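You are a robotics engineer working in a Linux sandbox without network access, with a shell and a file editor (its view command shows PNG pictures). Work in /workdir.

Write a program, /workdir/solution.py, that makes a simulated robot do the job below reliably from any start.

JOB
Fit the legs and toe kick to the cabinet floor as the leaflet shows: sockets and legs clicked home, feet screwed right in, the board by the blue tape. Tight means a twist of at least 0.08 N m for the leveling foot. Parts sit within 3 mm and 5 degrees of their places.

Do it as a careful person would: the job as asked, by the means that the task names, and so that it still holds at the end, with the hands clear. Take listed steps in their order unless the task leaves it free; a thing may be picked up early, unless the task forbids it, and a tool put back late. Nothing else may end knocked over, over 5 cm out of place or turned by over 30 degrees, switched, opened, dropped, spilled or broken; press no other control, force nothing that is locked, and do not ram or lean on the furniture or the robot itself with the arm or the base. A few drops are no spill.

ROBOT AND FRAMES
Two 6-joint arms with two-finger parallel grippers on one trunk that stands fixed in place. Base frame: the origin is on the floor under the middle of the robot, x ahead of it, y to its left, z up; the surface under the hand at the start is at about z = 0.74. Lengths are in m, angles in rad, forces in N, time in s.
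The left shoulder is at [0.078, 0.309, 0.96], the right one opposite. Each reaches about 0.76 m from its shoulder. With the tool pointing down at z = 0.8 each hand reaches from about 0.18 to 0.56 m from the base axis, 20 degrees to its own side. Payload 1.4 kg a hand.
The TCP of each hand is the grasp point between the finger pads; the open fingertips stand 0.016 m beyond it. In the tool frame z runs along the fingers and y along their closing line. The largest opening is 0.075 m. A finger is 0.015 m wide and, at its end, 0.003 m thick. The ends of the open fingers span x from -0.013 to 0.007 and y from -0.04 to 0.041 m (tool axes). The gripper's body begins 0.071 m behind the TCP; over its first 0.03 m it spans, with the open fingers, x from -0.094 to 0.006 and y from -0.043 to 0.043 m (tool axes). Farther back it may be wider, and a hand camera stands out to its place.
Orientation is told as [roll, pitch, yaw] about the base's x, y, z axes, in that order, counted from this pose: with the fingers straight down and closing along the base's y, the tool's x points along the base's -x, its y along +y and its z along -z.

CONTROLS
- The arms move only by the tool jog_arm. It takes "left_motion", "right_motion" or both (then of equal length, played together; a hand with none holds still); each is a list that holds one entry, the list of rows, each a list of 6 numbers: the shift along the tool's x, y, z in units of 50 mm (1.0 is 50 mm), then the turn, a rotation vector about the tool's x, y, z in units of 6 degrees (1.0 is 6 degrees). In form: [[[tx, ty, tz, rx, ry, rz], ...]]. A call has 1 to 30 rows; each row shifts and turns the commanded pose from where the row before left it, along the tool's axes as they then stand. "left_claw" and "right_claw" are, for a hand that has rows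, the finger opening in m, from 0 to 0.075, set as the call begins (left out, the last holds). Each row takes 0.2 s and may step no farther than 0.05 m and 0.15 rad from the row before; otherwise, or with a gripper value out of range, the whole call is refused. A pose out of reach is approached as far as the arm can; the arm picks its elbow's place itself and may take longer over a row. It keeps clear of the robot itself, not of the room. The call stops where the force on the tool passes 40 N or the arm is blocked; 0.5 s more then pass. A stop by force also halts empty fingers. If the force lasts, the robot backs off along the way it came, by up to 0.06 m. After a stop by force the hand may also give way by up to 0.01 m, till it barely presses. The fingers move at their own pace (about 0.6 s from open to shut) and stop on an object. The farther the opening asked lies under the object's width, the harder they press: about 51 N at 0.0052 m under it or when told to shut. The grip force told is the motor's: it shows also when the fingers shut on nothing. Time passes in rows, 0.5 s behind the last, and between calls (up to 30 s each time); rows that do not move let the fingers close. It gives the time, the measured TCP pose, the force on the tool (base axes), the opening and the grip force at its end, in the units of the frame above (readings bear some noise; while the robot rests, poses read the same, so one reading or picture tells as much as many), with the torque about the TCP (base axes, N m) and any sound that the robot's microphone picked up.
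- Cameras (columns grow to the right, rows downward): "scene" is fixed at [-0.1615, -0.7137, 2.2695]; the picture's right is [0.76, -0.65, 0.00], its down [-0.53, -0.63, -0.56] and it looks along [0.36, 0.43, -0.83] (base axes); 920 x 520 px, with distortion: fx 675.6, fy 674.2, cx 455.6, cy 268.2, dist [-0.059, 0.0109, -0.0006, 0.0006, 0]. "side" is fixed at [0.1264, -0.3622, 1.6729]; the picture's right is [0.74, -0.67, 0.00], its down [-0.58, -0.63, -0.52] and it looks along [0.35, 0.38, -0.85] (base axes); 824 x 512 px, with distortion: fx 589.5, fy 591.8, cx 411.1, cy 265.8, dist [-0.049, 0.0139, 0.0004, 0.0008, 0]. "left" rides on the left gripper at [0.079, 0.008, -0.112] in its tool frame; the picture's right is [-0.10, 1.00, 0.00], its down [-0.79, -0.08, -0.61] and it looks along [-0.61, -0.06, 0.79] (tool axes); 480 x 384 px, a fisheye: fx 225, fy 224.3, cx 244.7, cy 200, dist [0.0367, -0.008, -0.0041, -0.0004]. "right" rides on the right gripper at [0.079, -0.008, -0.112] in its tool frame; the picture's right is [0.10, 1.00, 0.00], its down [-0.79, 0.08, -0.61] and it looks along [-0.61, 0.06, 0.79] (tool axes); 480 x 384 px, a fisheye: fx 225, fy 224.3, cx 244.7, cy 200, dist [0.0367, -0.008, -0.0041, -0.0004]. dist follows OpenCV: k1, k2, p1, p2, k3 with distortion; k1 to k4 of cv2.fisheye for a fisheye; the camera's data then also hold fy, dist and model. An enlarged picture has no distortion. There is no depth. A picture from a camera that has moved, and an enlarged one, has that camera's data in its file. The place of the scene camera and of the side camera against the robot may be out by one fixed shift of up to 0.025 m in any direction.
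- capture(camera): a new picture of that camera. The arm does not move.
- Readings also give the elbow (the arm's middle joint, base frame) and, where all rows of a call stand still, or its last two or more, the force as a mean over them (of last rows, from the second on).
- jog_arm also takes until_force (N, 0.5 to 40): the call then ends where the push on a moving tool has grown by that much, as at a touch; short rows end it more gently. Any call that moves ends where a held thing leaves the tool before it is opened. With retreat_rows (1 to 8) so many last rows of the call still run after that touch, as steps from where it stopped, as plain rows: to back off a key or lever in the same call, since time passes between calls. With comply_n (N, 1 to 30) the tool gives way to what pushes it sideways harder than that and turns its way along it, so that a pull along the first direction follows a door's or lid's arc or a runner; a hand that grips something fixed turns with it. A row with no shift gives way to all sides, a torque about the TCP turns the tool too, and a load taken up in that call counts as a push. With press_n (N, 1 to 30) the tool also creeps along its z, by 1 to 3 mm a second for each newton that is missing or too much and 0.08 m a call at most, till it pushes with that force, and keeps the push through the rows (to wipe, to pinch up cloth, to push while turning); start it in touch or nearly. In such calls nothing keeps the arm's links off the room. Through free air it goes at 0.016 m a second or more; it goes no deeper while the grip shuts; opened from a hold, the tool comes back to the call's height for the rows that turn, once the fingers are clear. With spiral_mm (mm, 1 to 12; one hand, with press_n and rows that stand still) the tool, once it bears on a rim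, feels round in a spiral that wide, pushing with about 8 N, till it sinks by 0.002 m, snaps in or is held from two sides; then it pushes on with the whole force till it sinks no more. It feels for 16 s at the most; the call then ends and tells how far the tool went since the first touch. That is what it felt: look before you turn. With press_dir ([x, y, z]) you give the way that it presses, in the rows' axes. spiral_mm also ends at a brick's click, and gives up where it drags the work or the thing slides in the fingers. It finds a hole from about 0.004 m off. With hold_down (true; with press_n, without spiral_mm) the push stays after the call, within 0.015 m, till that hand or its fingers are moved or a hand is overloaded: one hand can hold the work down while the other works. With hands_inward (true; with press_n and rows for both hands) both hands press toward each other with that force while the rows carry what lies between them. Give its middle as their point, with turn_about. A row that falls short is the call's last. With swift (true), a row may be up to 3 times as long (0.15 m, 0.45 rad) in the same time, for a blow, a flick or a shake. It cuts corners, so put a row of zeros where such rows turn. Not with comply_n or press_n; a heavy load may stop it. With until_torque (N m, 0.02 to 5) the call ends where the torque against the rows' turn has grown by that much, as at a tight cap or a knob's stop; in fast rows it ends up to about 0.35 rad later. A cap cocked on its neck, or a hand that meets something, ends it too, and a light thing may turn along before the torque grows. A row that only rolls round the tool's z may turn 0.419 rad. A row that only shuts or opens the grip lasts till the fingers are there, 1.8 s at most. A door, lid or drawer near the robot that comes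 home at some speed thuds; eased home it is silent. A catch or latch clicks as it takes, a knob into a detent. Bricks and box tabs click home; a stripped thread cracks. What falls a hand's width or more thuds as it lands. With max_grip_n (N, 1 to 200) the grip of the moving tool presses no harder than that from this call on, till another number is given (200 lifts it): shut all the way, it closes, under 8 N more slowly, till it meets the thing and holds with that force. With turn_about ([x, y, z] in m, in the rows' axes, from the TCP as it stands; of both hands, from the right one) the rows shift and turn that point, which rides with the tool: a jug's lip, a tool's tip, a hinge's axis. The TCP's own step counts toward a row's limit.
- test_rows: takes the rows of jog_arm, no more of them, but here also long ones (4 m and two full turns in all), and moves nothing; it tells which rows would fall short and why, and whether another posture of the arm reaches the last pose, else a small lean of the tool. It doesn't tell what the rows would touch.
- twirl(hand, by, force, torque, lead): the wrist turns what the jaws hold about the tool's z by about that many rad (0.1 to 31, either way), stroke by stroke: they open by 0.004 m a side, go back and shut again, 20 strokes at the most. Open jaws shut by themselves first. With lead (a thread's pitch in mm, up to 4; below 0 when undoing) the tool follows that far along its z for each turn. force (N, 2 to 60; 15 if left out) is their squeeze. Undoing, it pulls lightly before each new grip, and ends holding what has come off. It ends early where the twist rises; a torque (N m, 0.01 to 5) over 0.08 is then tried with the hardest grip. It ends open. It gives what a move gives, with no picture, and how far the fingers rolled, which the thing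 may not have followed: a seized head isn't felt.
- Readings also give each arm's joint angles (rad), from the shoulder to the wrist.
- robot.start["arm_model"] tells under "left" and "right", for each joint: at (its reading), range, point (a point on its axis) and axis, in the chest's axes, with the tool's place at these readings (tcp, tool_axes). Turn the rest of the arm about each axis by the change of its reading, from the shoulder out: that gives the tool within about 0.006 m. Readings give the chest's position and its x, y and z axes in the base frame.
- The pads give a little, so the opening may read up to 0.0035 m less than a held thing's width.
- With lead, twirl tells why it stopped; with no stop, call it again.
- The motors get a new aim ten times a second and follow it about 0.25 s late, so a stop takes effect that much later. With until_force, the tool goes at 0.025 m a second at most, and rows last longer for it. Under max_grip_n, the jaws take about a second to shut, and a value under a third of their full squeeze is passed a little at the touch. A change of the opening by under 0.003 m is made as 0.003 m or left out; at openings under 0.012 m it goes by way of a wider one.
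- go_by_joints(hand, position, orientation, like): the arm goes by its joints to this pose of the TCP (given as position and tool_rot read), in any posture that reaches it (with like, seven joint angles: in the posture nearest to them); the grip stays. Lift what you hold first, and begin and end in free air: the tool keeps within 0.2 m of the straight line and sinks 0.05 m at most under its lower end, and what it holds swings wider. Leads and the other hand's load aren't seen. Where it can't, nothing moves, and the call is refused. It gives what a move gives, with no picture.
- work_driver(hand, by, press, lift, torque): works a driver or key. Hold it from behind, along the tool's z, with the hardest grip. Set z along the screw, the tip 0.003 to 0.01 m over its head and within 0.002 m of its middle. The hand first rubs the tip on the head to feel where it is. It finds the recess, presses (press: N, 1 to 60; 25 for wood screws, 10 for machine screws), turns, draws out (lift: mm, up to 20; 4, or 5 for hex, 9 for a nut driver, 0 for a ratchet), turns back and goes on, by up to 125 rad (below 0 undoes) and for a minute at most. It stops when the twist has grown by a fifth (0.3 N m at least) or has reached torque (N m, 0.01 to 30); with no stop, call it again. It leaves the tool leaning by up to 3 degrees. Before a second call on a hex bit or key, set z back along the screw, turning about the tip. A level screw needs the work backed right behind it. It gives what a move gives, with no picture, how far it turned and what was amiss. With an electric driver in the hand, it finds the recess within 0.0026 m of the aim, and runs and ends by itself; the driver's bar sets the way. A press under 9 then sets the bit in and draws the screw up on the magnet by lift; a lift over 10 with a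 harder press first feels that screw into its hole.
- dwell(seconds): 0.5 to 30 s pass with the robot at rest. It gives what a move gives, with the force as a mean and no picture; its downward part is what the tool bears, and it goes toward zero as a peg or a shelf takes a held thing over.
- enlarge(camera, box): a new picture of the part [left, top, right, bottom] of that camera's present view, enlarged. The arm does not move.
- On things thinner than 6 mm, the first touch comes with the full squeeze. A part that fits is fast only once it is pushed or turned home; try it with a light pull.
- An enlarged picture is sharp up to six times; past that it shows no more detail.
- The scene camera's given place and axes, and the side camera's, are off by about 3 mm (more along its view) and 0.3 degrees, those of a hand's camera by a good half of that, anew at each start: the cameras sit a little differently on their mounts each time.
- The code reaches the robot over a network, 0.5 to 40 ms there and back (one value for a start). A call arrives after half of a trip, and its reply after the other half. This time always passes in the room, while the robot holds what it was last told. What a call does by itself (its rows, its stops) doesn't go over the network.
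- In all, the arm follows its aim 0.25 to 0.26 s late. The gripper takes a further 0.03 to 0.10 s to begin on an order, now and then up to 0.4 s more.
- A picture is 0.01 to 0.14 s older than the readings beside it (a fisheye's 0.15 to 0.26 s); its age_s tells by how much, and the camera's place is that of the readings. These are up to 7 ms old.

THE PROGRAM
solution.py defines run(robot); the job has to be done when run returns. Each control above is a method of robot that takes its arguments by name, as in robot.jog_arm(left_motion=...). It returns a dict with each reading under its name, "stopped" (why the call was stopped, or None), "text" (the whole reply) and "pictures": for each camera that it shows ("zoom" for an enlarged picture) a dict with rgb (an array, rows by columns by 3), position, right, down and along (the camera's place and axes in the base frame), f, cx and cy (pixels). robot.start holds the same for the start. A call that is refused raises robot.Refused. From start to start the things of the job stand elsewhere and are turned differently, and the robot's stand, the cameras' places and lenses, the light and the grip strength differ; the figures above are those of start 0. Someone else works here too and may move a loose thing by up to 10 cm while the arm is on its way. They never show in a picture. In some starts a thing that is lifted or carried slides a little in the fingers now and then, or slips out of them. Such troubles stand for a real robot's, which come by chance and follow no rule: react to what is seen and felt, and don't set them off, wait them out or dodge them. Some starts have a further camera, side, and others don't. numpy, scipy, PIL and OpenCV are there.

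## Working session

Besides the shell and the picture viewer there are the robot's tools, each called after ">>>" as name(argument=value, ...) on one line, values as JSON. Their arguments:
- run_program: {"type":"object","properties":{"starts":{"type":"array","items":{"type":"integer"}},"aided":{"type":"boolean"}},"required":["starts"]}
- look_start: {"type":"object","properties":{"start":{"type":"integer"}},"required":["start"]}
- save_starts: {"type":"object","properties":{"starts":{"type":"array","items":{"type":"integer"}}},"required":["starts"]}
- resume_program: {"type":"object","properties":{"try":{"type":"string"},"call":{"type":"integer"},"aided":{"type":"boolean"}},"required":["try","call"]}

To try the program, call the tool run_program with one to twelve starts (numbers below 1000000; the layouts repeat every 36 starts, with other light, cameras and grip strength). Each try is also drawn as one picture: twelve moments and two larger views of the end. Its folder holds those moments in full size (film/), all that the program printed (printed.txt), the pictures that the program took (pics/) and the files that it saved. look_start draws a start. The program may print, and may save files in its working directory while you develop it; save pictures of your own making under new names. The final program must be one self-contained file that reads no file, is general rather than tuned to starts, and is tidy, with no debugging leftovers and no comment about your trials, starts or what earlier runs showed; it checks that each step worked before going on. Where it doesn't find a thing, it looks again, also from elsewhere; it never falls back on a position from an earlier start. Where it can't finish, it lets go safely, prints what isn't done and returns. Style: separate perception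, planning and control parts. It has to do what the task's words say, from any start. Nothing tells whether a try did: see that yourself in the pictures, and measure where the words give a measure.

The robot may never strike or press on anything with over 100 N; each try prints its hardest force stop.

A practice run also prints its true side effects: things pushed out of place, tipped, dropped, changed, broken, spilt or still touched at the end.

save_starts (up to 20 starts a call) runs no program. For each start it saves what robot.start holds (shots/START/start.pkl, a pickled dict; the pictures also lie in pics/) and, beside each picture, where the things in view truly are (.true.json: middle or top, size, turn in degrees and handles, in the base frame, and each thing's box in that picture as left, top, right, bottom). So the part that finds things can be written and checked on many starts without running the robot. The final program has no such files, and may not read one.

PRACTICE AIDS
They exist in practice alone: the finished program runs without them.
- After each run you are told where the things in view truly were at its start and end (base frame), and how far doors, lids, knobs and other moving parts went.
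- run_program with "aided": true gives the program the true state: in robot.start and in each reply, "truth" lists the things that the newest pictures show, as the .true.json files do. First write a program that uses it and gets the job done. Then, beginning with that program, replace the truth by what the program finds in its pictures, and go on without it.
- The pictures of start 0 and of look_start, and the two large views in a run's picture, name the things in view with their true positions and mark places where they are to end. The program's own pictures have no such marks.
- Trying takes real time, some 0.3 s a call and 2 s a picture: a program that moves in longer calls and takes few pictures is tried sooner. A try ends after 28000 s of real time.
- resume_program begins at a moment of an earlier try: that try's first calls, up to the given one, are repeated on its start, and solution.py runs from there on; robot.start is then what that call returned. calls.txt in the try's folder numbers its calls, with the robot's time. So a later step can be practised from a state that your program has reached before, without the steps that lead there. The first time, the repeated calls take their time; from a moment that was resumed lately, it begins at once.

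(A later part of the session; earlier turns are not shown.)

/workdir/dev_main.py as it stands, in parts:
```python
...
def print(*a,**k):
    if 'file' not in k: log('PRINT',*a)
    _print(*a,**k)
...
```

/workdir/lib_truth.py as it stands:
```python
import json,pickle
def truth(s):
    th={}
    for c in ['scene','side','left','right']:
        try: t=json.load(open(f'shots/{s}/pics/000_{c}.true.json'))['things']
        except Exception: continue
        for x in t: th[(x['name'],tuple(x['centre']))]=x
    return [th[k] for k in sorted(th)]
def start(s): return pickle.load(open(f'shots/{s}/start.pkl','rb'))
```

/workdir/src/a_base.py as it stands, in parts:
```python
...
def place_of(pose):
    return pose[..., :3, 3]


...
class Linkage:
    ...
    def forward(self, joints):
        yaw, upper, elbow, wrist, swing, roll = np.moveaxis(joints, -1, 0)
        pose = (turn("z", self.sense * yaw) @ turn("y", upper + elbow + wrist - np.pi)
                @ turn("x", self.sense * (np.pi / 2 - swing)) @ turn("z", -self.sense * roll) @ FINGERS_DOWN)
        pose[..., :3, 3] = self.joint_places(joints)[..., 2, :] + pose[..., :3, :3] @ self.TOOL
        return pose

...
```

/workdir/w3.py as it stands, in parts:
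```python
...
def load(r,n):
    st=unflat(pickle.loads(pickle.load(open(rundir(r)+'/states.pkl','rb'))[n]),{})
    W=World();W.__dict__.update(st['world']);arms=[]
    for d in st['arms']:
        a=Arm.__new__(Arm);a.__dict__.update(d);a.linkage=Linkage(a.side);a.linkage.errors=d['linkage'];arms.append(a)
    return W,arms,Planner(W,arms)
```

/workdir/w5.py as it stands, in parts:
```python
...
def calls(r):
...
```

```bash
cd /workdir && cat dev_head.py dev_main.py dev_1.py dv.sh mk.sh lg.sh ed.py w0.py w3.py w5.py; ls runs
```

```text
# ---------------------------------------------------------------- dev
import pickle,time,sys,traceback
np.set_printoptions(precision=4,suppress=True,linewidth=200)
class Spy:
    def __init__(s,robot):
        s.r=robot;s.start=robot.start;s.Refused=robot.Refused;s.n=0;s.truth=robot.start.get('truth');s.clock=robot.start.get('clock',0);s.pic=None;s.npic=0;s.last=None
    def __getattr__(s,name):
        f=getattr(s.r,name)
        def g(**k):
            r=f(**k);s.n+=1;s.clock=r.get('clock',s.clock);s.last=r
            if r.get('pictures'): s.pic=list(r['pictures'].values())[0];s.truth=r.get('truth');s.npic+=1
            return r
        return g
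def packed(p):
    q=dict(p);q['rgb']=cv2.imencode('.jpg',np.asarray(p['rgb'],np.uint8),[cv2.IMWRITE_JPEG_QUALITY,97,cv2.IMWRITE_JPEG_SAMPLING_FACTOR,cv2.IMWRITE_JPEG_SAMPLING_FACTOR_444])[1];return q
def guarded(f):
    def g(robot):
        try: f(robot)
        except Exception as e:
            tb=traceback.extract_tb(e.__traceback__);print('CRASH',repr(e),[(t.name,t.lineno) for t in tb[-4:]])
    return g

import io,functools,os
LOG=open('log.txt','w');G={}
def log(*a):
    s=G.get('spy');print('%4d %6.1f'%((s.n,s.clock) if s else (0,0)),*a,file=LOG,flush=True)
def mm(v): return '['+' '.join('%.1f'%x for x in np.ravel(v)/MM)+']'
def dg(v): return '['+' '.join('%.1f'%x for x in np.ravel(v)/DEG)+']'
def tw(a,b): t=twist_between(a,b);return mm(t[:3])+dg(t[3:])
def brief(x):
    if isinstance(x,Arm): return x.side
    if isinstance(x,Shape): return x.name
    if isinstance(x,Thing): return '%s@%s/%.0f'%(x.shape.name,mm(x.middle),lean_of(x.pose)/DEG)
    if isinstance(x,Move): return '%s %s c%.1f lean%.0f al%.0f %s'%(x.arm.side,brief(x.thing),x.cost,np.arccos(-(x.thing.pose@x.grasp)[2,2].clip(-1,1))/DEG,np.arccos(-x.grasp[2,2].clip(-1,1))/DEG,'final' if x.final else 'stage'+mm(place_of(x.goal)))
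    if isinstance(x,(str,int,bool)): return str(x)
    if isinstance(x,float): return '%.4f'%x
    return ''
def trace(cls,name,after=None,before=True):
    f=getattr(cls,name)
    @functools.wraps(f)
    def g(self,*a,**k):
        if before: log(name,*[b for b in map(brief,a) if b])
        r=f(self,*a,**k)
        if after:
            t=after(self,r,*a)
            if t: log('   ',name,'>',t)
        return r
    setattr(cls,name,g)
SHAPES={s.name:s for s in (CLIP_RING,CLIP_CHANNEL,PANEL,SOCKET,LEG,FOOT,CLIP,BOARD,LEAFLET,RACK,ROBOT_BEAM,HAND,LINK)}
class Pk(pickle.Pickler):
    def persistent_id(s,o):
        if isinstance(o,Shape): return o.name
        if isinstance(o,Spy): return 'spy'
        if isinstance(o,View) : return 'view'
class Up(pickle.Unpickler):
    def persistent_load(s,i): return G['spy'] if i=='spy' else None if i=='view' else SHAPES[i]
    def find_class(s,m,n): return globals()[n] if n in globals() and m.split('.')[0] not in('numpy','builtins') else super().find_class(m,n)
def state(job):
    return dict(world=job.world.__dict__,arms=[{**a.__dict__,'linkage':a.linkage.errors} for a in job.arms])
def flat(o):
    if isinstance(o,(Thing,Load)):
        if id(o) not in flat.seen: flat.seen[id(o)]=('OBJ',type(o).__name__,id(o),{k:flat(v) for k,v in o.__dict__.items()})
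        return flat.seen[id(o)]
    if isinstance(o,Shape): return ('SHAPE',o.name)
    if isinstance(o,(Spy,View)): return None
    if isinstance(o,dict): return ('DICT',[(flat(k),flat(v)) for k,v in o.items()])
    if isinstance(o,list): return [flat(v) for v in o]
    if isinstance(o,tuple): return ('TUP',[flat(v) for v in o])
    return o
def unflat(o,seen):
    if isinstance(o,list): return [unflat(v,seen) for v in o]
    if not isinstance(o,tuple): return o
    if o[0]=='SHAPE': return SHAPES[o[1]]
    if o[0]=='DICT': return {unflat(k,seen):unflat(v,seen) for k,v in o[1]}
    if o[0]=='TUP': return tuple(unflat(v,seen) for v in o[1])
    if o[2] not in seen: seen[o[2]]=globals()[o[1]](**{k:unflat(v,seen) for k,v in o[3].items()})
    return seen[o[2]]
STATES={};CALLS=[]
def checkpoint(job,tag=''):
    flat.seen={};STATES[G['spy'].n]=pickle.dumps(flat(state(job)));pickle.dump(STATES,open('states.pkl','wb'));log('CHECKPOINT',tag)
def restore(job,folder,n):
    st=unflat(pickle.loads(pickle.load(open(folder+'/states.pkl','rb'))[n]),{})
    job.world.__dict__.update(st['world'])
    for a,d in zip(job.arms,st['arms']):
        a.linkage.errors=d['linkage']
        for k in d:
            if k not in('robot','linkage','lens'): setattr(a,k,d[k])
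_cap=Spy.__getattr__
def _spy(s,name):
    g=_cap(s,name)
    def h(**k):
        r=g(**k)
        if name in('capture','enlarge'): s.cam=k['camera']
        elif r.get('stopped') or r.get('heard'): log('      !',str(r.get('stopped'))[15:75],'|',r.get('heard'),[r.get(h+'_force') for h in('left','right') if h+'_motion' in k] if r.get('heard') else '')
        if name=='jog_arm' and 'job' in G:
            a=[a for a in G['job'].arms if a.side+'_motion' in k][0];CALLS.append((s.n,a.side,a.aim,k,{x:y for x,y in r.items() if x.startswith(a.side) or x in('stopped','heard')},sys._getframe(3).f_code.co_name))
        return r
    return h
Spy.__getattr__=_spy
def pic(): return '#%d'%(G['spy'].npic+G.get('pic0',0))
VIEWS=[]
_locate=locate
def locate(view,shape,guess,cov,others=()):
    s=_locate(view,shape,guess,cov,others)
    if G.get('verbose'):
        log('      see',pic(),shape.name,'m%.2f d%.2f v%.2f'%(s.match,s.detail,s.in_view),tw(guess@shift(*shape.middle),s.pose@shift(*shape.middle)))
        VIEWS.append(dict(n=G['spy'].n,pic=G['spy'].npic+G.get('pic0',0),side='left' if view.linkage.sense<0 else 'right',errors=view.linkage.errors.copy(),mount=view.mount,width=[a.width for a in G['job'].arms if a.linkage is view.linkage][0],shape=shape.name,guess=guess.copy(),cov=cov,pose=s.pose.copy(),others=[(o.shape.name,o.pose.copy()) for o in others]))
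    return s
_print=print
def print(*a,**k):
    if 'file' not in k: log('PRINT',*a)
    _print(*a,**k)
def setup(robot):
    spy=G['spy']=Spy(robot);job=G['job']=Job(spy)
    for n in('take','set_down','rake','insert','screw','let_go','back_off','put_aside','take_board','insert_board','turn_clip','straighten'):
        if hasattr(Fitter,n): trace(Fitter,n)
    trace(Fitter,'stroke',lambda s,r,*a:'%.0f'%(r/DEG),False)
    trace(Fitter,'centre',lambda s,r,*a:'h %.1f'%(r/MM),False)
    trace(Fitter,'close_in',lambda s,r,arm,th,g,*a:tw(th.pose@g,arm.pose),False)
    trace(Scout,'gauge',lambda s,r,arm,hole:tw(spun_like(r,arm.load.thing.pose) if arm.load.thing.shape.round else r,arm.load.thing.pose)+' F'+str(arm.force),False)
    trace(Arm,'press',lambda s,r,*a:'F'+str(s.force-s.idle_force)+' z %.1f'%(s.pose[2,3]/MM),False)
    trace(Arm,'grip',lambda s,r,*a:'w %.1f'%(s.width/MM),False)
    trace(Arm,'feel_for_hole',lambda s,r,*a:'z %.1f'%(s.pose[2,3]/MM))
    for n in('find_missing','learn_ends','find_board','find_panel'): trace(Scout,n,lambda s,r,*a:'',n!='learn_ends')
    f=Job.bring
    def bring(self,shape,hole,*a):
        checkpoint(self,'%s %s'%(shape.name,hole));return f(self,shape,hole,*a)
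    Job.bring=bring
    trace(Fitter,'height',lambda s,r,*a:'%.1f'%(r/MM),False)
    trace(Scout,'clip_turn',lambda s,r,*a:'None' if r is None else '%.1f'%(r/DEG),False)
    trace(Scout,'post_watcher',lambda s,r,arm,p,*a:mm(apply(inverse(s.world.panel.pose),place_of(r.pose@r.mount))),False)
    trace(Scout,'gauge_board',lambda s,r,arm,w:tw(np.eye(4),inverse(r)@arm.load.thing.pose)+' F'+str(arm.force),False)
    f3=Job.fit_board
    def fit_board(self,*a): checkpoint(job,'board');return f3(self,*a)
    Job.fit_board=fit_board
    f4=Fitter.turn_clip
    f2=Fitter.screw
    def screw(self,*a): checkpoint(job,'screw');return f2(self,*a)
    Fitter.screw=screw
    return job
def finish(job):
    checkpoint(job,'end');pickle.dump(VIEWS,open('views.pkl','wb'));pickle.dump(CALLS,open('calls.pkl','wb'))
    _print('t %.0f n %d fitted %d'%(G['spy'].clock,G['spy'].n,len(job.world.fitted)))
@guarded
def run(robot):
    job=setup(robot)
    try:
        job.prepare(0)
        for t in job.world.loose: log(brief(t),t.ends_known)
        G['verbose']=1
        job.TRIES=2
        job.work()
    finally: finish(job)
#!/bin/bash
cd /workdir; ./mk.sh; cat sol.py dev_head.py dev_main.py $1 > solution.py; python -c "import solution"
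#!/bin/bash
cd /workdir; cat src/[a-g]_*.py > sol.py
#!/bin/bash
# lg.sh run from to [see]
f=$(ls -d /workdir/runs/$1*|head -1)/log.txt
if [ -z "$4" ]; then awk -v a=$2 -v b=$3 '$1>=a && $1<=b' $f | grep -v -e " see " -e "CHECKP" -e back_off; else awk -v a=$2 -v b=$3 '$1>=a && $1<=b' $f; fi | sed -E 's/^ *([0-9]+) +[0-9.]+ +/\1 /; s/the force on the tool changed.*\| None/force/; s/^([0-9]+) ! .*(force)/\1 !\2/; s/ +/ /g; s/F\[ /F[/' | cut -c1-140
import re
def sub(p,a,b,n=1):
    p='/workdir/src/'+p if '.' in p and not p.startswith('dev') else '/workdir/'+p
    s=open(p).read();assert s.count(a)>=1,('missing',a[:60]);assert n==0 or s.count(a)==n,('count',s.count(a),a[:60]);open(p,'w').write(s.replace(a,b))
def method(p,name,new):
    """replace a def (method or function) by new text"""
    p='/workdir/src/'+p;L=open(p).read().split('\n')
    idx=[i for i,l in enumerate(L) if re.match(r'\s*def %s\('%name,l)];assert len(idx)==1,(name,idx)
    i=idx[0];ind=len(L[i])-len(L[i].lstrip());j=i+1
    while j<len(L) and (not L[j].strip() or len(L[j])-len(L[j].lstrip())>ind): j+=1
    while not L[j-1].strip(): j-=1
    while L[i-1].strip().startswith('@'): i-=1
    if not new.strip(): j+=1
    L[i:j]=new.strip('\n').split('\n') if new.strip() else [];open(p,'w').write('\n'.join(L))
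from u2 import *
import os
SHAPES={s.name:s for s in (CLIP_RING,CLIP_CHANNEL,PANEL,SOCKET,LEG,FOOT,CLIP,BOARD,LEAFLET,RACK,ROBOT_BEAM,HAND,LINK)}
def rundir(r): return glob.glob('/workdir/runs/%s*'%r)[0]
def pics(r): return sorted([f for f in glob.glob(rundir(r)+'/pics/*.png') if not os.path.basename(f).startswith('000_')],key=lambda f:int(os.path.basename(f).split('_')[0]))
def views(r): return pickle.load(open(rundir(r)+'/views.pkl','rb'))
def remake(r,d):
    L=Linkage(d['side']);L.errors=d['errors'];v=View(loadpic(pics(r)[d['pic']-1]),L,d['mount'],d['width'])
    return v,SHAPES[d['shape']],[Thing(SHAPES[n],p) for n,p in d['others']]
def show(r,ks,n=3,name='a',size=400):
    V=views(r);ims=[]
    for k in ks:
        ds=[d for d in V if d['pic']==k]
        if ds:
            X=[(remake(r,d),d) for d in ds];v=X[0][0][0];im=draw(v,[(x[1],d['pose'],x[2]) for x,d in X],size/v.size[1])
        else: im=cv2.imread(pics(r)[k-1]);im=cv2.resize(im,None,fx=size/im.shape[0],fy=size/im.shape[0],interpolation=cv2.INTER_AREA)
        cv2.putText(im,str(k),(5,20),0,.7,(0,0,255),2);ims.append(im)
    sheet(ims,n,name)
if __name__=='__main__':
    import sys;show(sys.argv[1],eval(sys.argv[2]),*map(eval,sys.argv[3:4]),size=int(sys.argv[4]) if len(sys.argv)>4 else 400)
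from w0 import *
import importlib.util,sys
os.chdir('/tmp');sys.path.insert(0,'/workdir')
src=open('/workdir/sol.py').read()+open('/workdir/dev_head.py').read()+open('/workdir/dev_main.py').read()
D={'__name__':'dev'};import types;M=types.ModuleType('dev');sys.modules['dev']=M;exec(src,M.__dict__);globals().update({k:v for k,v in M.__dict__.items() if not k.startswith('__') and k!='print'});os.chdir('/workdir')
def load(r,n):
    st=unflat(pickle.loads(pickle.load(open(rundir(r)+'/states.pkl','rb'))[n]),{})
    W=World();W.__dict__.update(st['world']);arms=[]
    for d in st['arms']:
        a=Arm.__new__(Arm);a.__dict__.update(d);a.linkage=Linkage(a.side);a.linkage.errors=d['linkage'];arms.append(a)
    return W,arms,Planner(W,arms)
from w0 import *
import sys
def calls(r):
    out=[]
    for n,side,aim,k,rep,fn in pickle.load(open(rundir(r)+'/calls.pkl','rb')):
        L=Linkage(side);a=aim.copy()
        for row in k[side+'_motion'][0]:
            S=shift(*np.array(row[:3])*.05);S[:3,:3]=Rotation.from_rotvec(np.array(row[3:])*6*DEG).as_matrix();a=a@S
        out.append(dict(n=n,side=side,a0=L.backward(aim),a1=L.backward(a),q=L.backward(tool_pose(rep,side)),rep=rep,k=k,fn=fn,L=L))
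    last={}
    for c in out: c['q0']=last.get(c['side'],c['q']);last[c['side']]=c['q']
    return out
if __name__=='__main__':
  import matplotlib;matplotlib.use('Agg');import matplotlib.pyplot as plt
  fig,ax=plt.subplots(2,6,figsize=(15,5.5))
  for i,r in enumerate(('025_start0','025_start5')):
    C=[c for c in calls(r) if c['k'].get('until_force') in(8,10) and not c['rep']['stopped']]
    d=np.array([c['a1']-c['q0'] for c in C])*1e3;l=np.array([c['a1']-c['q'] for c in C])*1e3;reach=[c['q'][1] for c in C]
    for j in range(6): ax[i,j].scatter(d[:,j].clip(-50,50),l[:,j],c=reach,s=9);ax[i,j].grid();ax[i,j].set_ylim(-14,14)
  plt.tight_layout();plt.savefig('v/a.png',dpi=85)
003_start9
004_start4
005_start0
006_start3
007_start4
008_start4
009_start25
010_start25
011_start25
012_start25
013_start25
014_start25
015_start25
016_start25
017_start25
018_start25
018_start3
018_start4
018_start9
019_start0
019_start7
020_start0
021_start0
021_start7
022_start0
022_start19
022_start23
022_start26
022_start28
022_start34
022_start5
022_start7
023_start25
023_start3
024_start3
025_start0
025_start25
025_start3
025_start5
```

View /workdir/start0/pics/000_side.png

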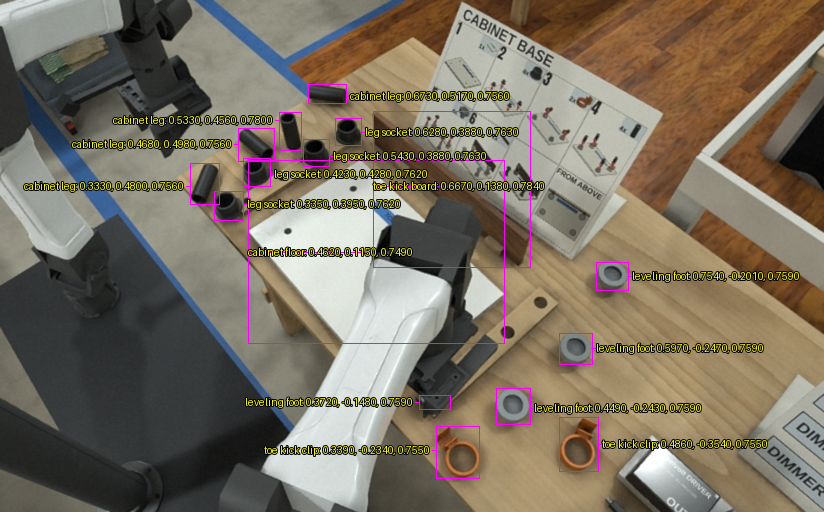

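```bash
cd /workdir && cat u2.py | head -50; nproc; free -g | head -2; for s in 0 5 25 3; do echo == $s; cat runs/025_start$s/printed.txt; done; ./lg.sh 025_start0 0 2000 | wc -l
```

```text
from u1 import *
import json,glob
def loadpic(f):
    p=json.load(open(f[:-4]+'.json'));p['rgb']=cv2.imread(f)[:,:,::-1];return p
def unpack(p):
    q=dict(p);q['rgb']=cv2.imdecode(p['rgb'],1);return q
if __name__=='__main__':
    D=pickle.load(open('runs/021_start0/survey.pkl','rb'))
    for d in D[::3]: print(d['side'],(d['errors']/Linkage.ERROR_SIZE).round(1))
    M={d['side']:d['mount'] for d in D};L={h:Linkage(h) for h in M};looks=[];P=tpanel(0)
    for f in sorted(glob.glob('runs/021_start0/pics/*.png'))[6:21]:
        h=f.split('_')[-1][:-4];v=View(loadpic(f),L[h],M[h],.075);s=locate(v,PANEL,P,camera_doubt(v,place_of(P),18,4));looks.append((v,s))
        tw=twist_between(P,s.pose);print(h,v.joints.round(2),'%.2f %.2f'%(s.match,s.in_view),(tw[:3]/MM).round(1),(tw[3:]/DEG).round(1))
    loc=[inverse(v.pose)@s.pose for v,s in looks];Q=calibrate(P,looks);print(twist_between(P,Q))
    for h in L: print((L[h].errors/Linkage.ERROR_SIZE).round(1))
    print([ (np.linalg.norm(twist_between(Q,v.pose@l)[:3])/MM).round(1).item() for (v,s),l in zip(looks,loc)])
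2
               total        used        free      shared  buff/cache   available
Mem:               3           0           3           0           0           3
== 0
Setback: the socket sits awry in the hand.
Setback: the leg sits awry in the hand.
Setback: the cabinet floor is not where it was.
t 494 n 409 fitted 6
== 5
Setback: the leg in the hand can't be made out.
Setback: the leg in the hand can't be made out.
t 560 n 491 fitted 7
== 25
Setback: the leg in the hand can't be made out.
Setback: the left arm did not get through (None).
t 453 n 385 fitted 6
== 3
Setback: the socket has shifted in the hand.
Setback: a socket is not where it was.
Setback: a clip is not where it was.
Setback: the clip slipped out of the hand.
Setback: the right arm did not get through (stopped in row 8 (right hand): the held thing left the tool; the commanded pose is now the measured one).
t 408 n 348 fitted 5
161
```

```bash
cd /workdir && cat u1.py | head -70; python - <<'E'
import json,glob
d=json.load(open(glob.glob('/workdir/shots/0/pics/*side.true.json')[0]))
print(type(d)); 
for t in (d if isinstance(d,list) else d.get('things',d))[:4]: print(t)
E
```

```text
from sol import *
import pickle,time
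from lib_truth import *
np.set_printoptions(precision=4,suppress=True,linewidth=200)
def tool_pose(r,h):
    T=np.eye(4);T[:3,:3]=Rotation.from_euler('xyz',r[h+'_tool_rot']).as_matrix();T=T@FINGERS_DOWN;T[:3,3]=r[h+'_position'];return T
def cam_pose(p):
    T=np.eye(4);T[:3,:3]=Rotation.from_matrix(np.c_[p['right'],p['down'],p['along']]).as_matrix();T[:3,3]=p['position'];return T
def mkview(p,r,h,L=None):
    L=L or Linkage(h);T=tool_pose(r,h);return View(p,L,inverse(T)@cam_pose(p),r[h+"_width"])
def draw(v,items,k=1):
    im=cv2.resize(v.rgb[:,:,::-1].astype(np.uint8),None,fx=k,fy=k,interpolation=cv2.INTER_CUBIC)
    cs,_=cv2.findContours(cv2.resize((v.open>0).astype(np.uint8),None,fx=k,fy=k,interpolation=cv2.INTER_NEAREST),cv2.RETR_LIST,cv2.CHAIN_APPROX_NONE);cv2.drawContours(im,cs,-1,(255,128,0),1)
    for sh,T,oth in items:
        o=Outline(v,sh,T,oth)
        for u,b in zip(o.pixels,o.border): cv2.circle(im,tuple((((u+.5)*k-.5)*16).astype(int).tolist()),14,(0,255,0) if b else (0,255,255),-1,cv2.LINE_AA,4)
    return im
def sheet(ims,n,name):
    h=max(i.shape[0] for i in ims);w=max(i.shape[1] for i in ims)
    ims=[cv2.copyMakeBorder(i,0,h-i.shape[0],0,w-i.shape[1],0) for i in ims];ims+=[ims[0]*0]*(-len(ims)%n)
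    cv2.imwrite('/workdir/v/'+name+'.png',np.vstack([np.hstack(ims[i:i+n]) for i in range(0,len(ims),n)]))
def tpanel(s):
    f=[t for t in truth(s) if t['name']=='cabinet floor'][0];return shift(*f['centre'][:2],PANEL_Z)@turn('z',f['yaw']*DEG)
if __name__=='__main__':
    L=pickle.load(open('runs/007_start4/log.pkl','rb'));ims=[]
    for h,pc,Rc,r,p in L:
        v=mkview(p,r,h);g=tpanel(4);t=time.time()
        s=locate(v,PANEL,g,camera_doubt(v,place_of(g),15,3.5));tw=twist_between(g,s.pose)
        print(h,'%.2f %.2f'%(s.match,s.in_view),(tw[:3]/MM).round(1),(tw[3:]/DEG).round(1),(np.sqrt(np.diag(s.covariance))/np.r_[[MM]*3,[DEG]*3]).round(2),'%.2fs'%(time.time()-t),(v.joints-np.array(r[h+'_joint angles'])[[0,1,3,4,5,6]]).round(3).__abs__().max())
        ims.append(draw(v,[(PANEL,s.pose,())]))
    sheet(ims[::3][:12],4,'a')
<class 'dict'>
{'name': 'cabinet floor', 'centre': [0.462, 0.115, 0.749], 'size': [0.41, 0.27, 0.018], 'yaw': -92.0, 'tilt': 0, 'foot_top_z': [0.74, 0.758], 'box': [248, 160, 504, 343]}
{'name': 'toe kick clip', 'centre': [0.339, -0.234, 0.755], 'size': [0.051, 0.074, 0.03], 'yaw': -5.0, 'tilt': 0, 'foot_top_z': [0.74, 0.77], 'box': [436, 426, 479, 478]}
{'name': 'toe kick clip', 'centre': [0.486, -0.354, 0.755], 'size': [0.051, 0.074, 0.03], 'yaw': -69.0, 'tilt': 0, 'foot_top_z': [0.74, 0.77], 'box': [559, 417, 598, 471]}
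{'name': 'toe kick board', 'centre': [0.667, 0.138, 0.784], 'size': [0.41, 0.012, 0.088], 'yaw': -90.0, 'tilt': 0, 'foot_top_z': [0.74, 0.828], 'box': [373, 111, 530, 267]}
```

```bash
cd /workdir && ./lg.sh 025_start5 395 491 1 | head -90
```

```text
395 see #215 cabinet floor m0.83 d0.83 v0.57 [-0.0 -0.4 0.4][0.0 -0.0 -0.0]
396 see #216 leg m0.88 d0.88 v0.17 [0.3 0.0 0.1][-0.2 0.3 -0.0]
396 see #216 leg m0.88 d0.88 v0.16 [0.1 -0.2 0.4][-0.3 0.6 -0.0]
396 see #216 leg m0.88 d0.88 v0.16 [-0.9 -0.6 0.8][-0.7 2.1 -0.2]
396 see #216 socket m1.00 d0.98 v0.32 [-0.7 -1.1 -0.1][1.9 -2.4 0.0]
396 gauge > [-1.3 -0.8 27.8][0.1 0.4 0.0] F[-2.05 3.34 0.71]
397 !force 
398 see #217 cabinet floor m0.83 d0.83 v0.59 [-0.1 -0.0 -0.3][-0.0 0.0 0.0]
399 see #218 leg m0.81 d0.81 v0.17 [-0.1 -0.2 -0.1][0.2 -0.2 0.0]
399 see #218 leg m0.81 d0.81 v0.17 [-0.1 -0.1 -0.4][0.2 -0.2 0.0]
399 see #218 leg m0.81 d0.81 v0.17 [0.0 0.0 -0.7][0.2 -0.2 0.0]
399 see #218 socket m1.00 d0.71 v0.26 [-0.5 -0.9 -0.0][0.4 -1.0 0.0]
399 gauge > [0.8 0.8 5.9][2.3 -2.1 0.1] F[1.3 -2.7 1.5]
399 height > 5.8
404 ! | snap [[-1.2, -1.0, 12.2]]
404 press > F[0.57 -5.18 11.85] z 819.8
405 see #219 cabinet floor m0.82 d0.82 v0.56 [-1.5 1.9 -4.1][0.2 1.0 -0.2]
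406 see #220 leg m0.07 d0.07 v0.16 [-0.0 0.1 0.0][-0.0 0.0 -0.0]
406 see #220 leg m0.40 d0.40 v0.19 [-1.5 0.3 -0.0][0.6 -1.4 -0.2]
406 see #220 leg m0.55 d0.55 v0.29 [-1.5 -0.5 -15.0][-16.0 13.8 14.1]
406 see #220 socket m0.73 d0.73 v0.15 [-0.3 -0.6 -0.0][0.1 -0.5 0.0]
406 gauge > [-3.9 -7.9 -13.3][-10.6 5.7 0.0] F[-1.48 -1.84 12.56]
406 height > -13.4
406 let_go left 0.0520
410 CHECKPOINT leg left tape-side
410 take left leg@[605.7 498.6 753.7]/90 c6.6 lean50 al40 final
413 see #221 leg m0.93 d0.93 v0.88 [-1.1 -3.3 4.9][0.0 0.2 0.2]
415 see #222 leg m0.96 d0.96 v0.63 [-1.0 -0.9 -0.7][0.4 0.9 -1.8]
417 see #223 leg m0.96 d0.96 v0.63 [-0.2 0.3 0.1][-0.0 -0.0 0.3]
417 close_in > [0.8 -0.6 0.2][-0.2 -0.4 0.5]
418 grip > w 30.9
420 see #224 leg m1.00 d1.00 v0.61 [1.4 -1.7 0.0][-0.0 -0.0 0.4]
420 insert left left tape-side
423 see #225 leg m1.00 d1.00 v0.61 [-0.3 -1.2 -1.0][-0.1 0.0 -0.0]
425 see #226 cabinet floor m1.00 d1.00 v0.25 [0.9 1.6 0.5][0.2 0.1 -0.0]
426 see #227 leg m1.00 d1.00 v0.26 [0.2 -0.1 -0.0][0.1 0.0 -0.0]
426 see #227 socket m0.00 d0.00 v0.00 [0.0 0.0 0.0][-0.0 -0.0 0.0]
426 gauge > [-2.9 -2.0 45.0][-0.6 0.2 0.0] F[-0.26 0.13 0.47]
428 see #228 cabinet floor m1.00 d1.00 v0.25 [0.6 0.5 0.1][0.0 -0.0 0.1]
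429 see #229 leg m1.00 d1.00 v0.26 [0.2 -0.0 -0.0][0.0 0.0 -0.0]
429 see #229 socket m0.00 d0.00 v0.00 [0.0 0.0 0.0][-0.0 0.0 0.0]
429 gauge > [-0.1 -1.1 33.7][-0.6 0.3 0.0] F[-3.55 1.53 -0.06]
431 see #230 cabinet floor m1.00 d1.00 v0.25 [-0.1 0.1 0.0][-0.1 0.0 0.0]
432 see #231 leg m0.00 d0.00 v0.00 [0.0 0.0 0.0][0.0 -0.0 0.0]
432 see #231 leg m0.00 d0.00 v0.00 [0.0 0.0 0.0][0.0 -0.0 0.0]
432 see #231 leg m0.00 d0.00 v0.00 [0.0 0.0 0.0][0.0 -0.0 0.0]
432 PRINT Setback: the leg in the hand can't be made out.
432 back_off left
433 back_off right
433 put_aside left
433 set_down left
435 see #232 cabinet floor m0.83 d0.83 v0.58 [-2.0 -3.2 1.0][-0.2 0.4 -0.2]
436 see #233 leg m1.00 d1.00 v0.61 [-0.3 -0.2 0.1][-0.2 0.0 -0.0]
438 !force 
438 let_go left 0.0520
443 see #234 leg m1.00 d1.00 v1.00 [0.1 -3.9 -0.9][-0.9 -0.1 0.1]
443 find_missing
443 CHECKPOINT leg left tape-side
443 take left leg@[374.0 114.8 800.4]/2 c1.3 lean2 al0 final
445 see #235 leg m0.99 d0.92 v1.00 [2.3 1.7 -1.7][1.8 -0.3 0.1]
447 see #236 leg m0.98 d0.93 v1.00 [-0.7 -0.9 0.1][0.2 -0.1 -0.0]
447 close_in > [0.1 -0.4 -0.1][-0.8 0.3 0.2]
448 grip > w 30.9
450 see #237 leg m1.00 d1.00 v0.50 [-0.2 -1.0 -0.7][0.6 0.1 -0.0]
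450 insert left left tape-side
452 see #238 leg m1.00 d0.98 v0.49 [-2.2 -0.8 -0.0][0.3 -0.4 -0.0]
454 see #239 cabinet floor m0.98 d0.98 v0.41 [3.3 1.1 -0.7][0.1 0.2 -0.1]
455 see #240 leg m0.79 d0.79 v0.34 [-1.0 -0.7 0.4][0.6 0.3 0.0]
455 see #240 leg m0.97 d0.97 v0.36 [-1.0 -2.1 -0.5][1.2 0.4 -0.0]
455 see #240 socket m0.80 d0.80 v0.59 [-0.2 0.0 0.0][-2.3 -1.8 0.0]
455 gauge > [-4.3 -2.7 43.8][3.1 1.7 0.0] F[-4.68 0.65 -0.75]
457 see #241 cabinet floor m0.99 d0.99 v0.41 [0.9 1.2 0.2][-0.1 -0.0 0.2]
458 see #242 leg m1.00 d1.00 v0.25 [-0.0 0.1 -0.1][-0.1 -0.0 0.0]
458 see #242 socket m0.76 d0.76 v0.59 [-0.4 0.5 -0.1][-2.7 -2.0 0.0]
458 gauge > [-2.1 -0.3 31.6][0.7 0.7 -0.0] F[-1.44 -0.34 -1.05]
460 see #243 cabinet floor m1.00 d1.00 v0.41 [0.2 -0.1 0.6][-0.0 -0.1 -0.0]
461 see #244 leg m0.95 d0.95 v0.22 [0.1 -0.2 0.3][0.2 0.1 0.0]
461 see #244 socket m0.69 d0.62 v0.60 [0.1 -0.3 0.5][-0.2 -0.0 -0.0]
461 gauge > [-2.2 1.9 25.5][-2.3 -1.9 0.0] F[4.48 -0.68 -0.45]
463 see #245 cabinet floor m1.00 d1.00 v0.40 [-1.2 -1.7 -0.9][0.2 0.1 -0.3]
464 see #246 leg m0.80 d0.80 v0.29 [0.1 0.0 -0.0][-0.0 -0.0 0.0]
464 see #246 leg m0.80 d0.80 v0.30 [0.0 0.1 0.0][-0.0 -0.1 0.0]
464 see #246 leg m0.80 d0.80 v0.30 [0.0 0.1 0.1][-0.0 -0.1 0.0]
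464 see #246 socket m0.82 d0.82 v0.61 [-0.2 0.4 0.1][-2.6 -1.8 -0.0]
464 gauge > [3.5 0.4 39.0][1.5 0.9 0.0] F[-4.49 0.99 -0.91]
466 see #247 cabinet floor m0.98 d0.98 v0.42 [1.3 1.7 1.0][-0.1 -0.0 0.3]
467 see #248 leg m1.00 d1.00 v0.24 [-0.0 0.0 -0.0][-0.1 -0.0 0.0]
467 see #248 socket m0.73 d0.64 v0.59 [-0.3 -0.4 0.4][0.8 -1.7 -0.0]
467 gauge > [-4.5 2.0 27.6][-2.5 0.8 -0.1] F[4.92 -0.51 -0.05]
469 see #249 cabinet floor m1.00 d1.00 v0.40 [-0.8 -1.7 -0.6][0.1 0.0 -0.2]
```

```bash
cd /workdir && cat w6.py; cat > x1.py <<'E'
from w5 import *
C=calls('025_start5')
for c in C:
    if 452<=c['n']<=480:
        L=c['L'];P=lambda q:place_of(L.forward(q))*1e3
        print(c['n'],c['fn'],len(c['k'][c['side']+'_motion'][0]),'daim',((c['a1']-c['a0'])*1e3).round(1),'lag',((c['a1']-c['q'])*1e3).round(1),'dA',(P(c['a1'])-P(c['a0'])).round(1),'dQ',(P(c['q'])-P(c['q0'])).round(1),bool(c['rep']['stopped']))
print(c['q'])
E
python x1.py
```

```text
from w5 import *
def data(r,side,w):
    s=np.zeros(6);prev=None;A=[];b=[]
    for c in calls(r):
        if c['side']!=side: continue
        dq=c['q']-c['q0'];s1=s+(np.sign(dq)-s)*(1-np.exp(-np.abs(dq)/w))
        L=c['L'];lag=twist_between(L.forward(c['q']),L.forward(c['a1']))
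        ok=c['k'].get('until_force') in(8,10) and not c['rep']['stopped']
        if ok and prev is not None:
            W=np.r_[1,1,1,.06,.06,.06][:,None]
            A.append(W*L.jacobian(c['q'])*(s1-s));b.append(W[:,0]*(lag-prev))
        prev=lag if ok else None;s=s1
    return np.array(A),np.array(b)
for w in (.002,.006,.015):
    D={(r,side):data(r,side,w) for r in ('025_start0','025_start5','025_start3','025_start25') for side in('left','right')}
    A=np.vstack([a for a,b in D.values()]);b=np.vstack([b for a,b in D.values()]);x=np.linalg.lstsq(A.reshape(-1,6),b.ravel(),rcond=None)[0]
    print(w,len(b),(x*1e3).round(1),(b.std(0)/MM).round(2),((b-A@x).std(0)/MM).round(2))
    if w==.006:
      for k,(A,b) in D.items():
        y=np.linalg.lstsq(A.reshape(-1,6),b.ravel(),rcond=None)[0];print('  ',k,len(b),(y*1e3).round(1),(b.std(0)/MM).round(1)[:3],((b-A@x).std(0)/MM).round(1)[:3],((b-A@y).std(0)/MM).round(1)[:3])
453 go 23 daim [   13.    146.9  -265.4   129.4   -25.7 -2168.3] lag [ 0.8  6.5 -8.4  7.7  3.8 -5.6] dA [29.7 64.  -1.7] dQ [30.4 64.5 -1.3] False
456 steer 6 daim [ -33.2  -42.6  111.8 -102.3  -52.2  -32.6] lag [-0.8 -5.8  5.8 -4.1 -0.6 -6.5] dA [  2.    7.7 -10. ] dQ [  1.5   7.7 -11.9] False
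459 steer 4 daim [ -8.6 -14.6  39.9 -38.1 -11.2  -8. ] lag [ -1.3   1.2 -12.4   8.8  -0.9  -6.3] dA [ 0.6  2.4 -3.5] dQ [-0.4  2.3 -4.9] False
462 steer 5 daim [  21.4   77.5 -175.7  133.3   38.7   20.1] lag [  2.1  11.2 -17.7  16.2  11.    5.8] dA [ 4.  -4.6  9.2] dQ [ 6.1 -5.  12.2] False
465 steer 5 daim [-12.3 -59.3 137.3 -95.6 -24.1 -11.8] lag [-0.1 -2.4 -5.   0.5 -2.1 -2.2] dA [-5.2  2.7 -7.6] dQ [ -7.5   3.9 -10.4] False
468 steer 5 daim [ 25.5   2.  -28.   15.   45.4  24.8] lag [  3.    2.6 -10.1   8.3  12.4  10.8] dA [ 2.5 -5.5  7.4] dQ [ 4.  -6.3  8. ] False
471 steer 5 daim [-23.  -17.3  51.5 -37.2 -41.3 -22.5] lag [ 1.4  0.4 -2.7  1.8  2.6  1. ] dA [-1.8  4.9 -6.1] dQ [-2.   5.5 -5. ] False
474 steer 5 daim [  12.3   77.8 -128.6   85.8   21.3   11.5] lag [  3.9  10.  -18.6  18.5  10.7  10.3] dA [ 3.8 -3.  -3.2] dQ [ 5.2 -3.1 -3. ] False
477 steer 4 daim [-14.  -63.1 118.4 -75.9 -27.5 -13.4] lag [ -0.8   3.6 -14.3  15.    1.6  -0.6] dA [-5.   2.9 -1.1] dQ [-6.1  2.1 -2.8] False
480 steer 5 daim [  14.1   67.2 -160.2  120.9   33.3   13.4] lag [  1.1   9.7 -15.6  14.9   8.3   3.3] dA [ 4.1 -1.9 10. ] dQ [ 4.8 -2.1 12.3] False
[ 0.0975  0.9393  1.0509  1.0628  1.4849 -1.0884]
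```

```bash
cd /workdir && sed -i 's/for w in (.002,.006,.015)/for w in (.001,.002,.004)/; s/if w==.006/if w==.002/' w6.py && python w6.py; head -c 1500 runs/025_start5/calls.txt
```

```text
0.001 144 [-0.2  2.4 -0.3  2.4  1.   0.7] [1.19 0.81 1.93 0.32 0.38 0.2 ] [0.77 0.62 1.19 0.24 0.24 0.18]
0.002 144 [-0.2  2.6 -0.5  2.3  1.4  0.9] [1.19 0.81 1.93 0.32 0.38 0.2 ] [0.77 0.62 1.2  0.23 0.24 0.18]
   ('025_start0', 'left') 22 [-0.8  2.1 -0.7  2.6  0.8 -0.2] [1.3 1.  2.2] [0.8 0.7 1.4] [0.9 0.6 1.4]
   ('025_start0', 'right') 12 [0.1 3.8 0.1 2.4 2.5 1.4] [1.1 0.6 2.2] [0.5 0.5 1.3] [0.6 0.4 1.2]
   ('025_start5', 'left') 41 [ 0.2  2.1 -0.6  1.8  2.   2. ] [1.2 0.6 1.6] [0.8 0.6 1. ] [0.8 0.6 1. ]
   ('025_start5', 'right') 6 [-0.4  3.3 -0.3 -1.3 -0.5  2.2] [0.9 0.4 1.8] [0.6 0.7 0.5] [0.5 0.4 0.4]
   ('025_start3', 'left') 27 [-0.9  3.4 -0.4  3.5  0.   2.3] [1.5 1.1 2.5] [0.8 0.6 1.5] [0.7 0.6 1.4]
   ('025_start3', 'right') 7 [-1.3  2.4  0.1  1.7 -1.9  1. ] [0.8 0.6 1.5] [0.6 0.5 1.3] [0.5 0.2 1.3]
   ('025_start25', 'left') 21 [-0.6  2.  -0.3  0.9  1.3  2. ] [0.8 0.6 1.3] [0.7 0.7 1. ] [0.6 0.6 0.9]
   ('025_start25', 'right') 8 [ 0.9  3.2  0.4  3.7  1.6 -1.7] [1.1 0.6 1.6] [0.4 0.4 0.4] [0.3 0.3 0.4]
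0.004 144 [-0.   2.6 -0.9  2.   2.1  1. ] [1.19 0.81 1.93 0.32 0.38 0.2 ] [0.79 0.63 1.25 0.23 0.24 0.18]
1 0.1 s capture
2 0.1 s capture
3 3.4 s jog_arm
4 6.1 s jog_arm
5 6.1 s capture
6 8.3 s jog_arm
7 8.3 s capture
8 11.5 s jog_arm
9 11.5 s capture
10 16.6 s jog_arm
11 16.6 s capture
12 19.8 s jog_arm
13 19.8 s capture
14 22.9 s jog_arm
15 22.9 s capture
16 27.0 s jog_arm
17 27.0 s capture
18 29.5 s jog_arm
19 29.5 s capture
20 31.6 s jog_arm
21 31.6 s capture
22 34.8 s jog_arm
23 39.7 s jog_arm
24 39.7 s capture
25 43.5 s jog_arm
26 43.5 s capture
27 49.0 s jog_arm
28 49.0 s capture
29 52.5 s jog_arm
30 52.5 s capture
31 56.2 s jog_arm
32 56.2 s capture
33 61.6 s jog_arm
34 61.6 s capture
35 65.7 s jog_arm
36 65.7 s capture
37 68.2 s jog_arm
38 68.2 s capture
39 73.0 s jog_arm
40 77.5 s jog_arm
41 77.5 s capture
42 79.5 s jog_arm
43 79.5 s capture
44 82.8 s jog_arm
45 82.8 s capture
46 82.8 s enlarge
47 83.4 s enlarge
48 84.0 s enlarge
49 84.5 s enlarge
50 85.0 s enlarge
51 85.6 s enlarge
52 86.0 s enlarge
53 86.5 s enlarge
54 86.9 s enlarge
55 87.4 s enlarge
56 88.0 s enlarge
57 88.4 s enlarge
58 91.2 s jog_arm
59 91.2 s capture
60 95.0 s jog_arm
61 98.3 s jog_arm
62 98.3 s capture
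63 98.3 s enlarge
64 98.5 s enlarge
65 98.8 s enlarge
66 99.0 s enlarge
67 99.3 s enlarge
68 99.5 s enlarge
69 99.7 s enlarge
70 99.8 s enlarge
71 100.0 s enlarge
72 100.2 s enlarge
73 100.5 s enlarge
74 100.8 s enlarge
75 101.2 s enlarge
76 101.5 s enlarge
77 104.0 s jog_arm
78 104.0 s capture
79 104.0 s enlarge
80 104.3 s enlarge
81 108.9 s jog_arm
82 111.5 s jog_arm
83 111.5 s capture
84 111.5 
```

```bash
cd /workdir && ls runs/025_start5 runs/025_start5/film | head -40; python w0.py 025_start5 "[216,220,240,244,246,231]" 3 420
```

```text
runs/025_start5:
calls.pkl
calls.txt
film
film.png
log.txt
pics
printed.txt
solution.py
states.pkl
views.pkl

runs/025_start5/film:
00_0s.png
01_23s.png
02_49s.png
03_77s.png
04_100s.png
05_133s.png
06_180s.png
07_242s.png
08_301s.png
09_378s.png
10_470s.png
11_560s.png
```

View /workdir/v/a.png

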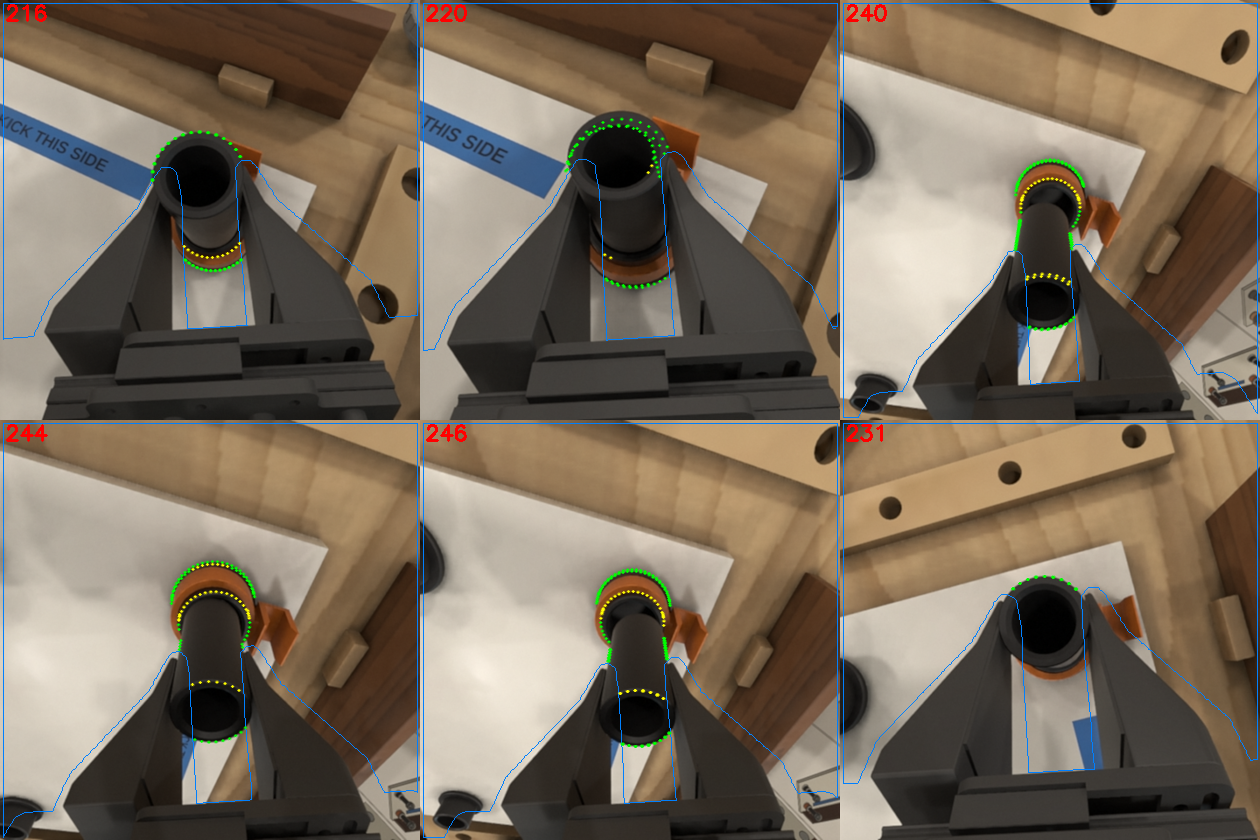

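```bash
cd /workdir && ./lg.sh 025_start3 300 350 1 | cut -c1-150 | tail -62
```

```text
306 see #159 clip m0.78 d0.78 v0.86 [0.3 0.0 0.1][-0.5 0.5 -0.2]
306 see #159 socket m0.81 d0.79 v0.46 [0.3 0.3 0.0][-0.1 -0.4 0.0]
306 gauge > [-0.7 -0.9 23.9][-0.0 0.7 -0.4] F[3.97 1.87 -0.56]
308 see #160 cabinet floor m0.78 d0.78 v0.43 [-1.7 0.6 -0.2][-0.1 0.1 0.2]
309 see #161 clip m0.78 d0.78 v0.85 [-0.3 -0.1 -0.2][-0.0 0.1 0.0]
309 see #161 clip m0.78 d0.78 v0.85 [-0.4 -0.0 -0.1][-0.3 0.2 0.0]
309 see #161 clip m0.79 d0.79 v0.86 [-0.4 -0.0 -0.1][-0.4 0.2 -0.0]
309 see #161 socket m0.80 d0.80 v0.59 [0.4 0.3 -0.1][0.1 -0.4 0.0]
309 gauge > [1.7 0.0 35.9][0.1 -0.2 -0.1] F[-0.09 -0.33 -1.02]
311 see #162 cabinet floor m0.77 d0.77 v0.42 [-0.0 0.7 -0.2][0.0 -0.1 0.1]
312 see #163 clip m0.76 d0.76 v0.85 [0.2 -0.0 0.1][-0.0 -0.0 -0.1]
312 see #163 clip m0.78 d0.76 v0.85 [0.2 -0.0 0.2][-0.1 0.0 -0.1]
312 see #163 clip m0.76 d0.76 v0.86 [0.2 -0.0 0.3][-0.2 0.1 -0.1]
312 see #163 socket m0.83 d0.83 v0.48 [0.4 0.2 0.0][-0.0 -0.2 0.0]
312 gauge > [-1.1 -1.2 29.7][0.0 -0.1 -0.2] F[3.42 1.68 -0.13]
314 see #164 cabinet floor m0.77 d0.77 v0.42 [-0.6 -0.0 -0.7][-0.0 0.1 0.0]
315 see #165 clip m0.76 d0.76 v0.85 [-0.1 0.0 -0.1][-0.0 0.1 -0.1]
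315 see #165 clip m0.76 d0.76 v0.86 [-0.1 0.1 -0.1][-0.2 0.4 -0.1]
315 see #165 clip m0.76 d0.76 v0.86 [-0.1 0.1 -0.1][-0.3 0.4 -0.1]
315 see #165 socket m0.84 d0.84 v0.51 [0.3 0.2 -0.0][0.1 -0.2 -0.0]
315 gauge > [0.5 -0.2 30.5][0.1 -0.4 -0.1] F[-2.16 -1.35 0.23]
317 see #166 cabinet floor m0.76 d0.76 v0.41 [0.8 -0.8 -0.5][-0.0 0.0 -0.2]
318 see #167 clip m0.59 d0.59 v0.57 [-0.0 0.0 0.0][-0.0 0.2 -0.0]
318 see #167 clip m0.65 d0.65 v0.57 [-0.2 0.1 -0.3][-0.2 1.5 -0.2]
318 see #167 clip m0.63 d0.63 v0.56 [0.2 0.1 -0.8][-0.3 1.0 -0.2]
318 see #167 socket m0.74 d0.69 v0.62 [0.2 0.2 0.1][-1.1 1.1 -0.0]
318 gauge > [1.0 0.8 0.9][1.2 -1.4 -0.1] F[-3.42 -1.9 1.93]
318 height > 0.9
319 press > F[-0.21 0.41 5.92] z 788.0
320 see #168 cabinet floor m0.76 d0.76 v0.41 [-0.3 0.0 -0.6][-0.1 0.1 -0.0]
321 see #169 clip m0.59 d0.59 v0.56 [0.1 0.3 0.1][-0.0 0.4 -0.0]
321 see #169 clip m0.59 d0.59 v0.55 [0.2 0.3 -0.2][-0.4 1.3 -0.1]
321 see #169 clip m0.61 d0.61 v0.56 [0.2 0.3 -0.4][-0.5 1.4 -0.1]
321 see #169 socket m0.76 d0.69 v0.62 [0.2 0.2 0.2][-1.0 1.0 -0.0]
321 gauge > [1.1 0.8 0.5][1.2 -1.0 -0.1] F[-2.37 -0.94 6.15]
321 height > 0.6
321 let_go right 0.0710
325 CHECKPOINT clip left tape-side
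325 take right clip@[545.8 -374.2 754.1]/0 c7.5 lean0 al0 stage[287.4 50.7 758.0]
327 see #170 clip m0.80 d0.80 v1.00 [0.7 1.7 1.4][-0.4 0.1 -21.8]
330 see #171 clip m0.76 d0.73 v1.00 [1.3 -1.9 -0.8][-0.6 0.4 -0.2]
332 see #172 clip m0.74 d0.73 v1.00 [1.0 0.4 0.4][-0.0 -0.1 0.1]
332 close_in > [-0.7 0.6 -1.0][0.1 0.0 0.1]
333 grip > w 49.0
334 ! 5 (right hand): the held thing left the tool; the commanded | None 
334 PRINT Setback: the clip slipped out of the hand.
334 back_off left
334 back_off right
334 find_missing
337 CHECKPOINT clip left tape-side
337 take right clip@[535.6 -371.9 745.9]/2 c13.5 lean2 al0 stage[355.1 4.3 758.0]
339 see #175 clip m0.75 d0.75 v1.00 [10.5 1.0 9.6][-0.2 -1.4 -0.8]
342 see #176 clip m0.78 d0.75 v1.00 [0.1 0.1 -0.3][-0.0 -0.2 -0.1]
344 see #177 clip m0.78 d0.76 v1.00 [-0.0 0.3 0.4][-0.1 -0.2 -0.0]
344 close_in > [0.9 -0.3 -1.4][0.0 0.1 0.0]
345 grip > w 49.9
347 see #178 clip m0.79 d0.77 v0.88 [-0.3 -0.6 -0.8][0.0 -0.0 -1.5]
347 see #178 clip m0.79 d0.77 v0.88 [-0.3 -0.6 -0.8][0.0 -0.1 -1.5]
347 set_down right
348 ! 8 (right hand): the held thing left the tool; the commanded | None 
348 PRINT Setback: the right arm did not get through (stopped in row 8 (right hand): the held thing left the tool; the commanded pose is now
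348 CHECKPOINT end
```

```bash
cd /workdir && python w0.py 025_start3 "[170,172,174,175,177,178]" 3 400
```

```text
(no output)
```

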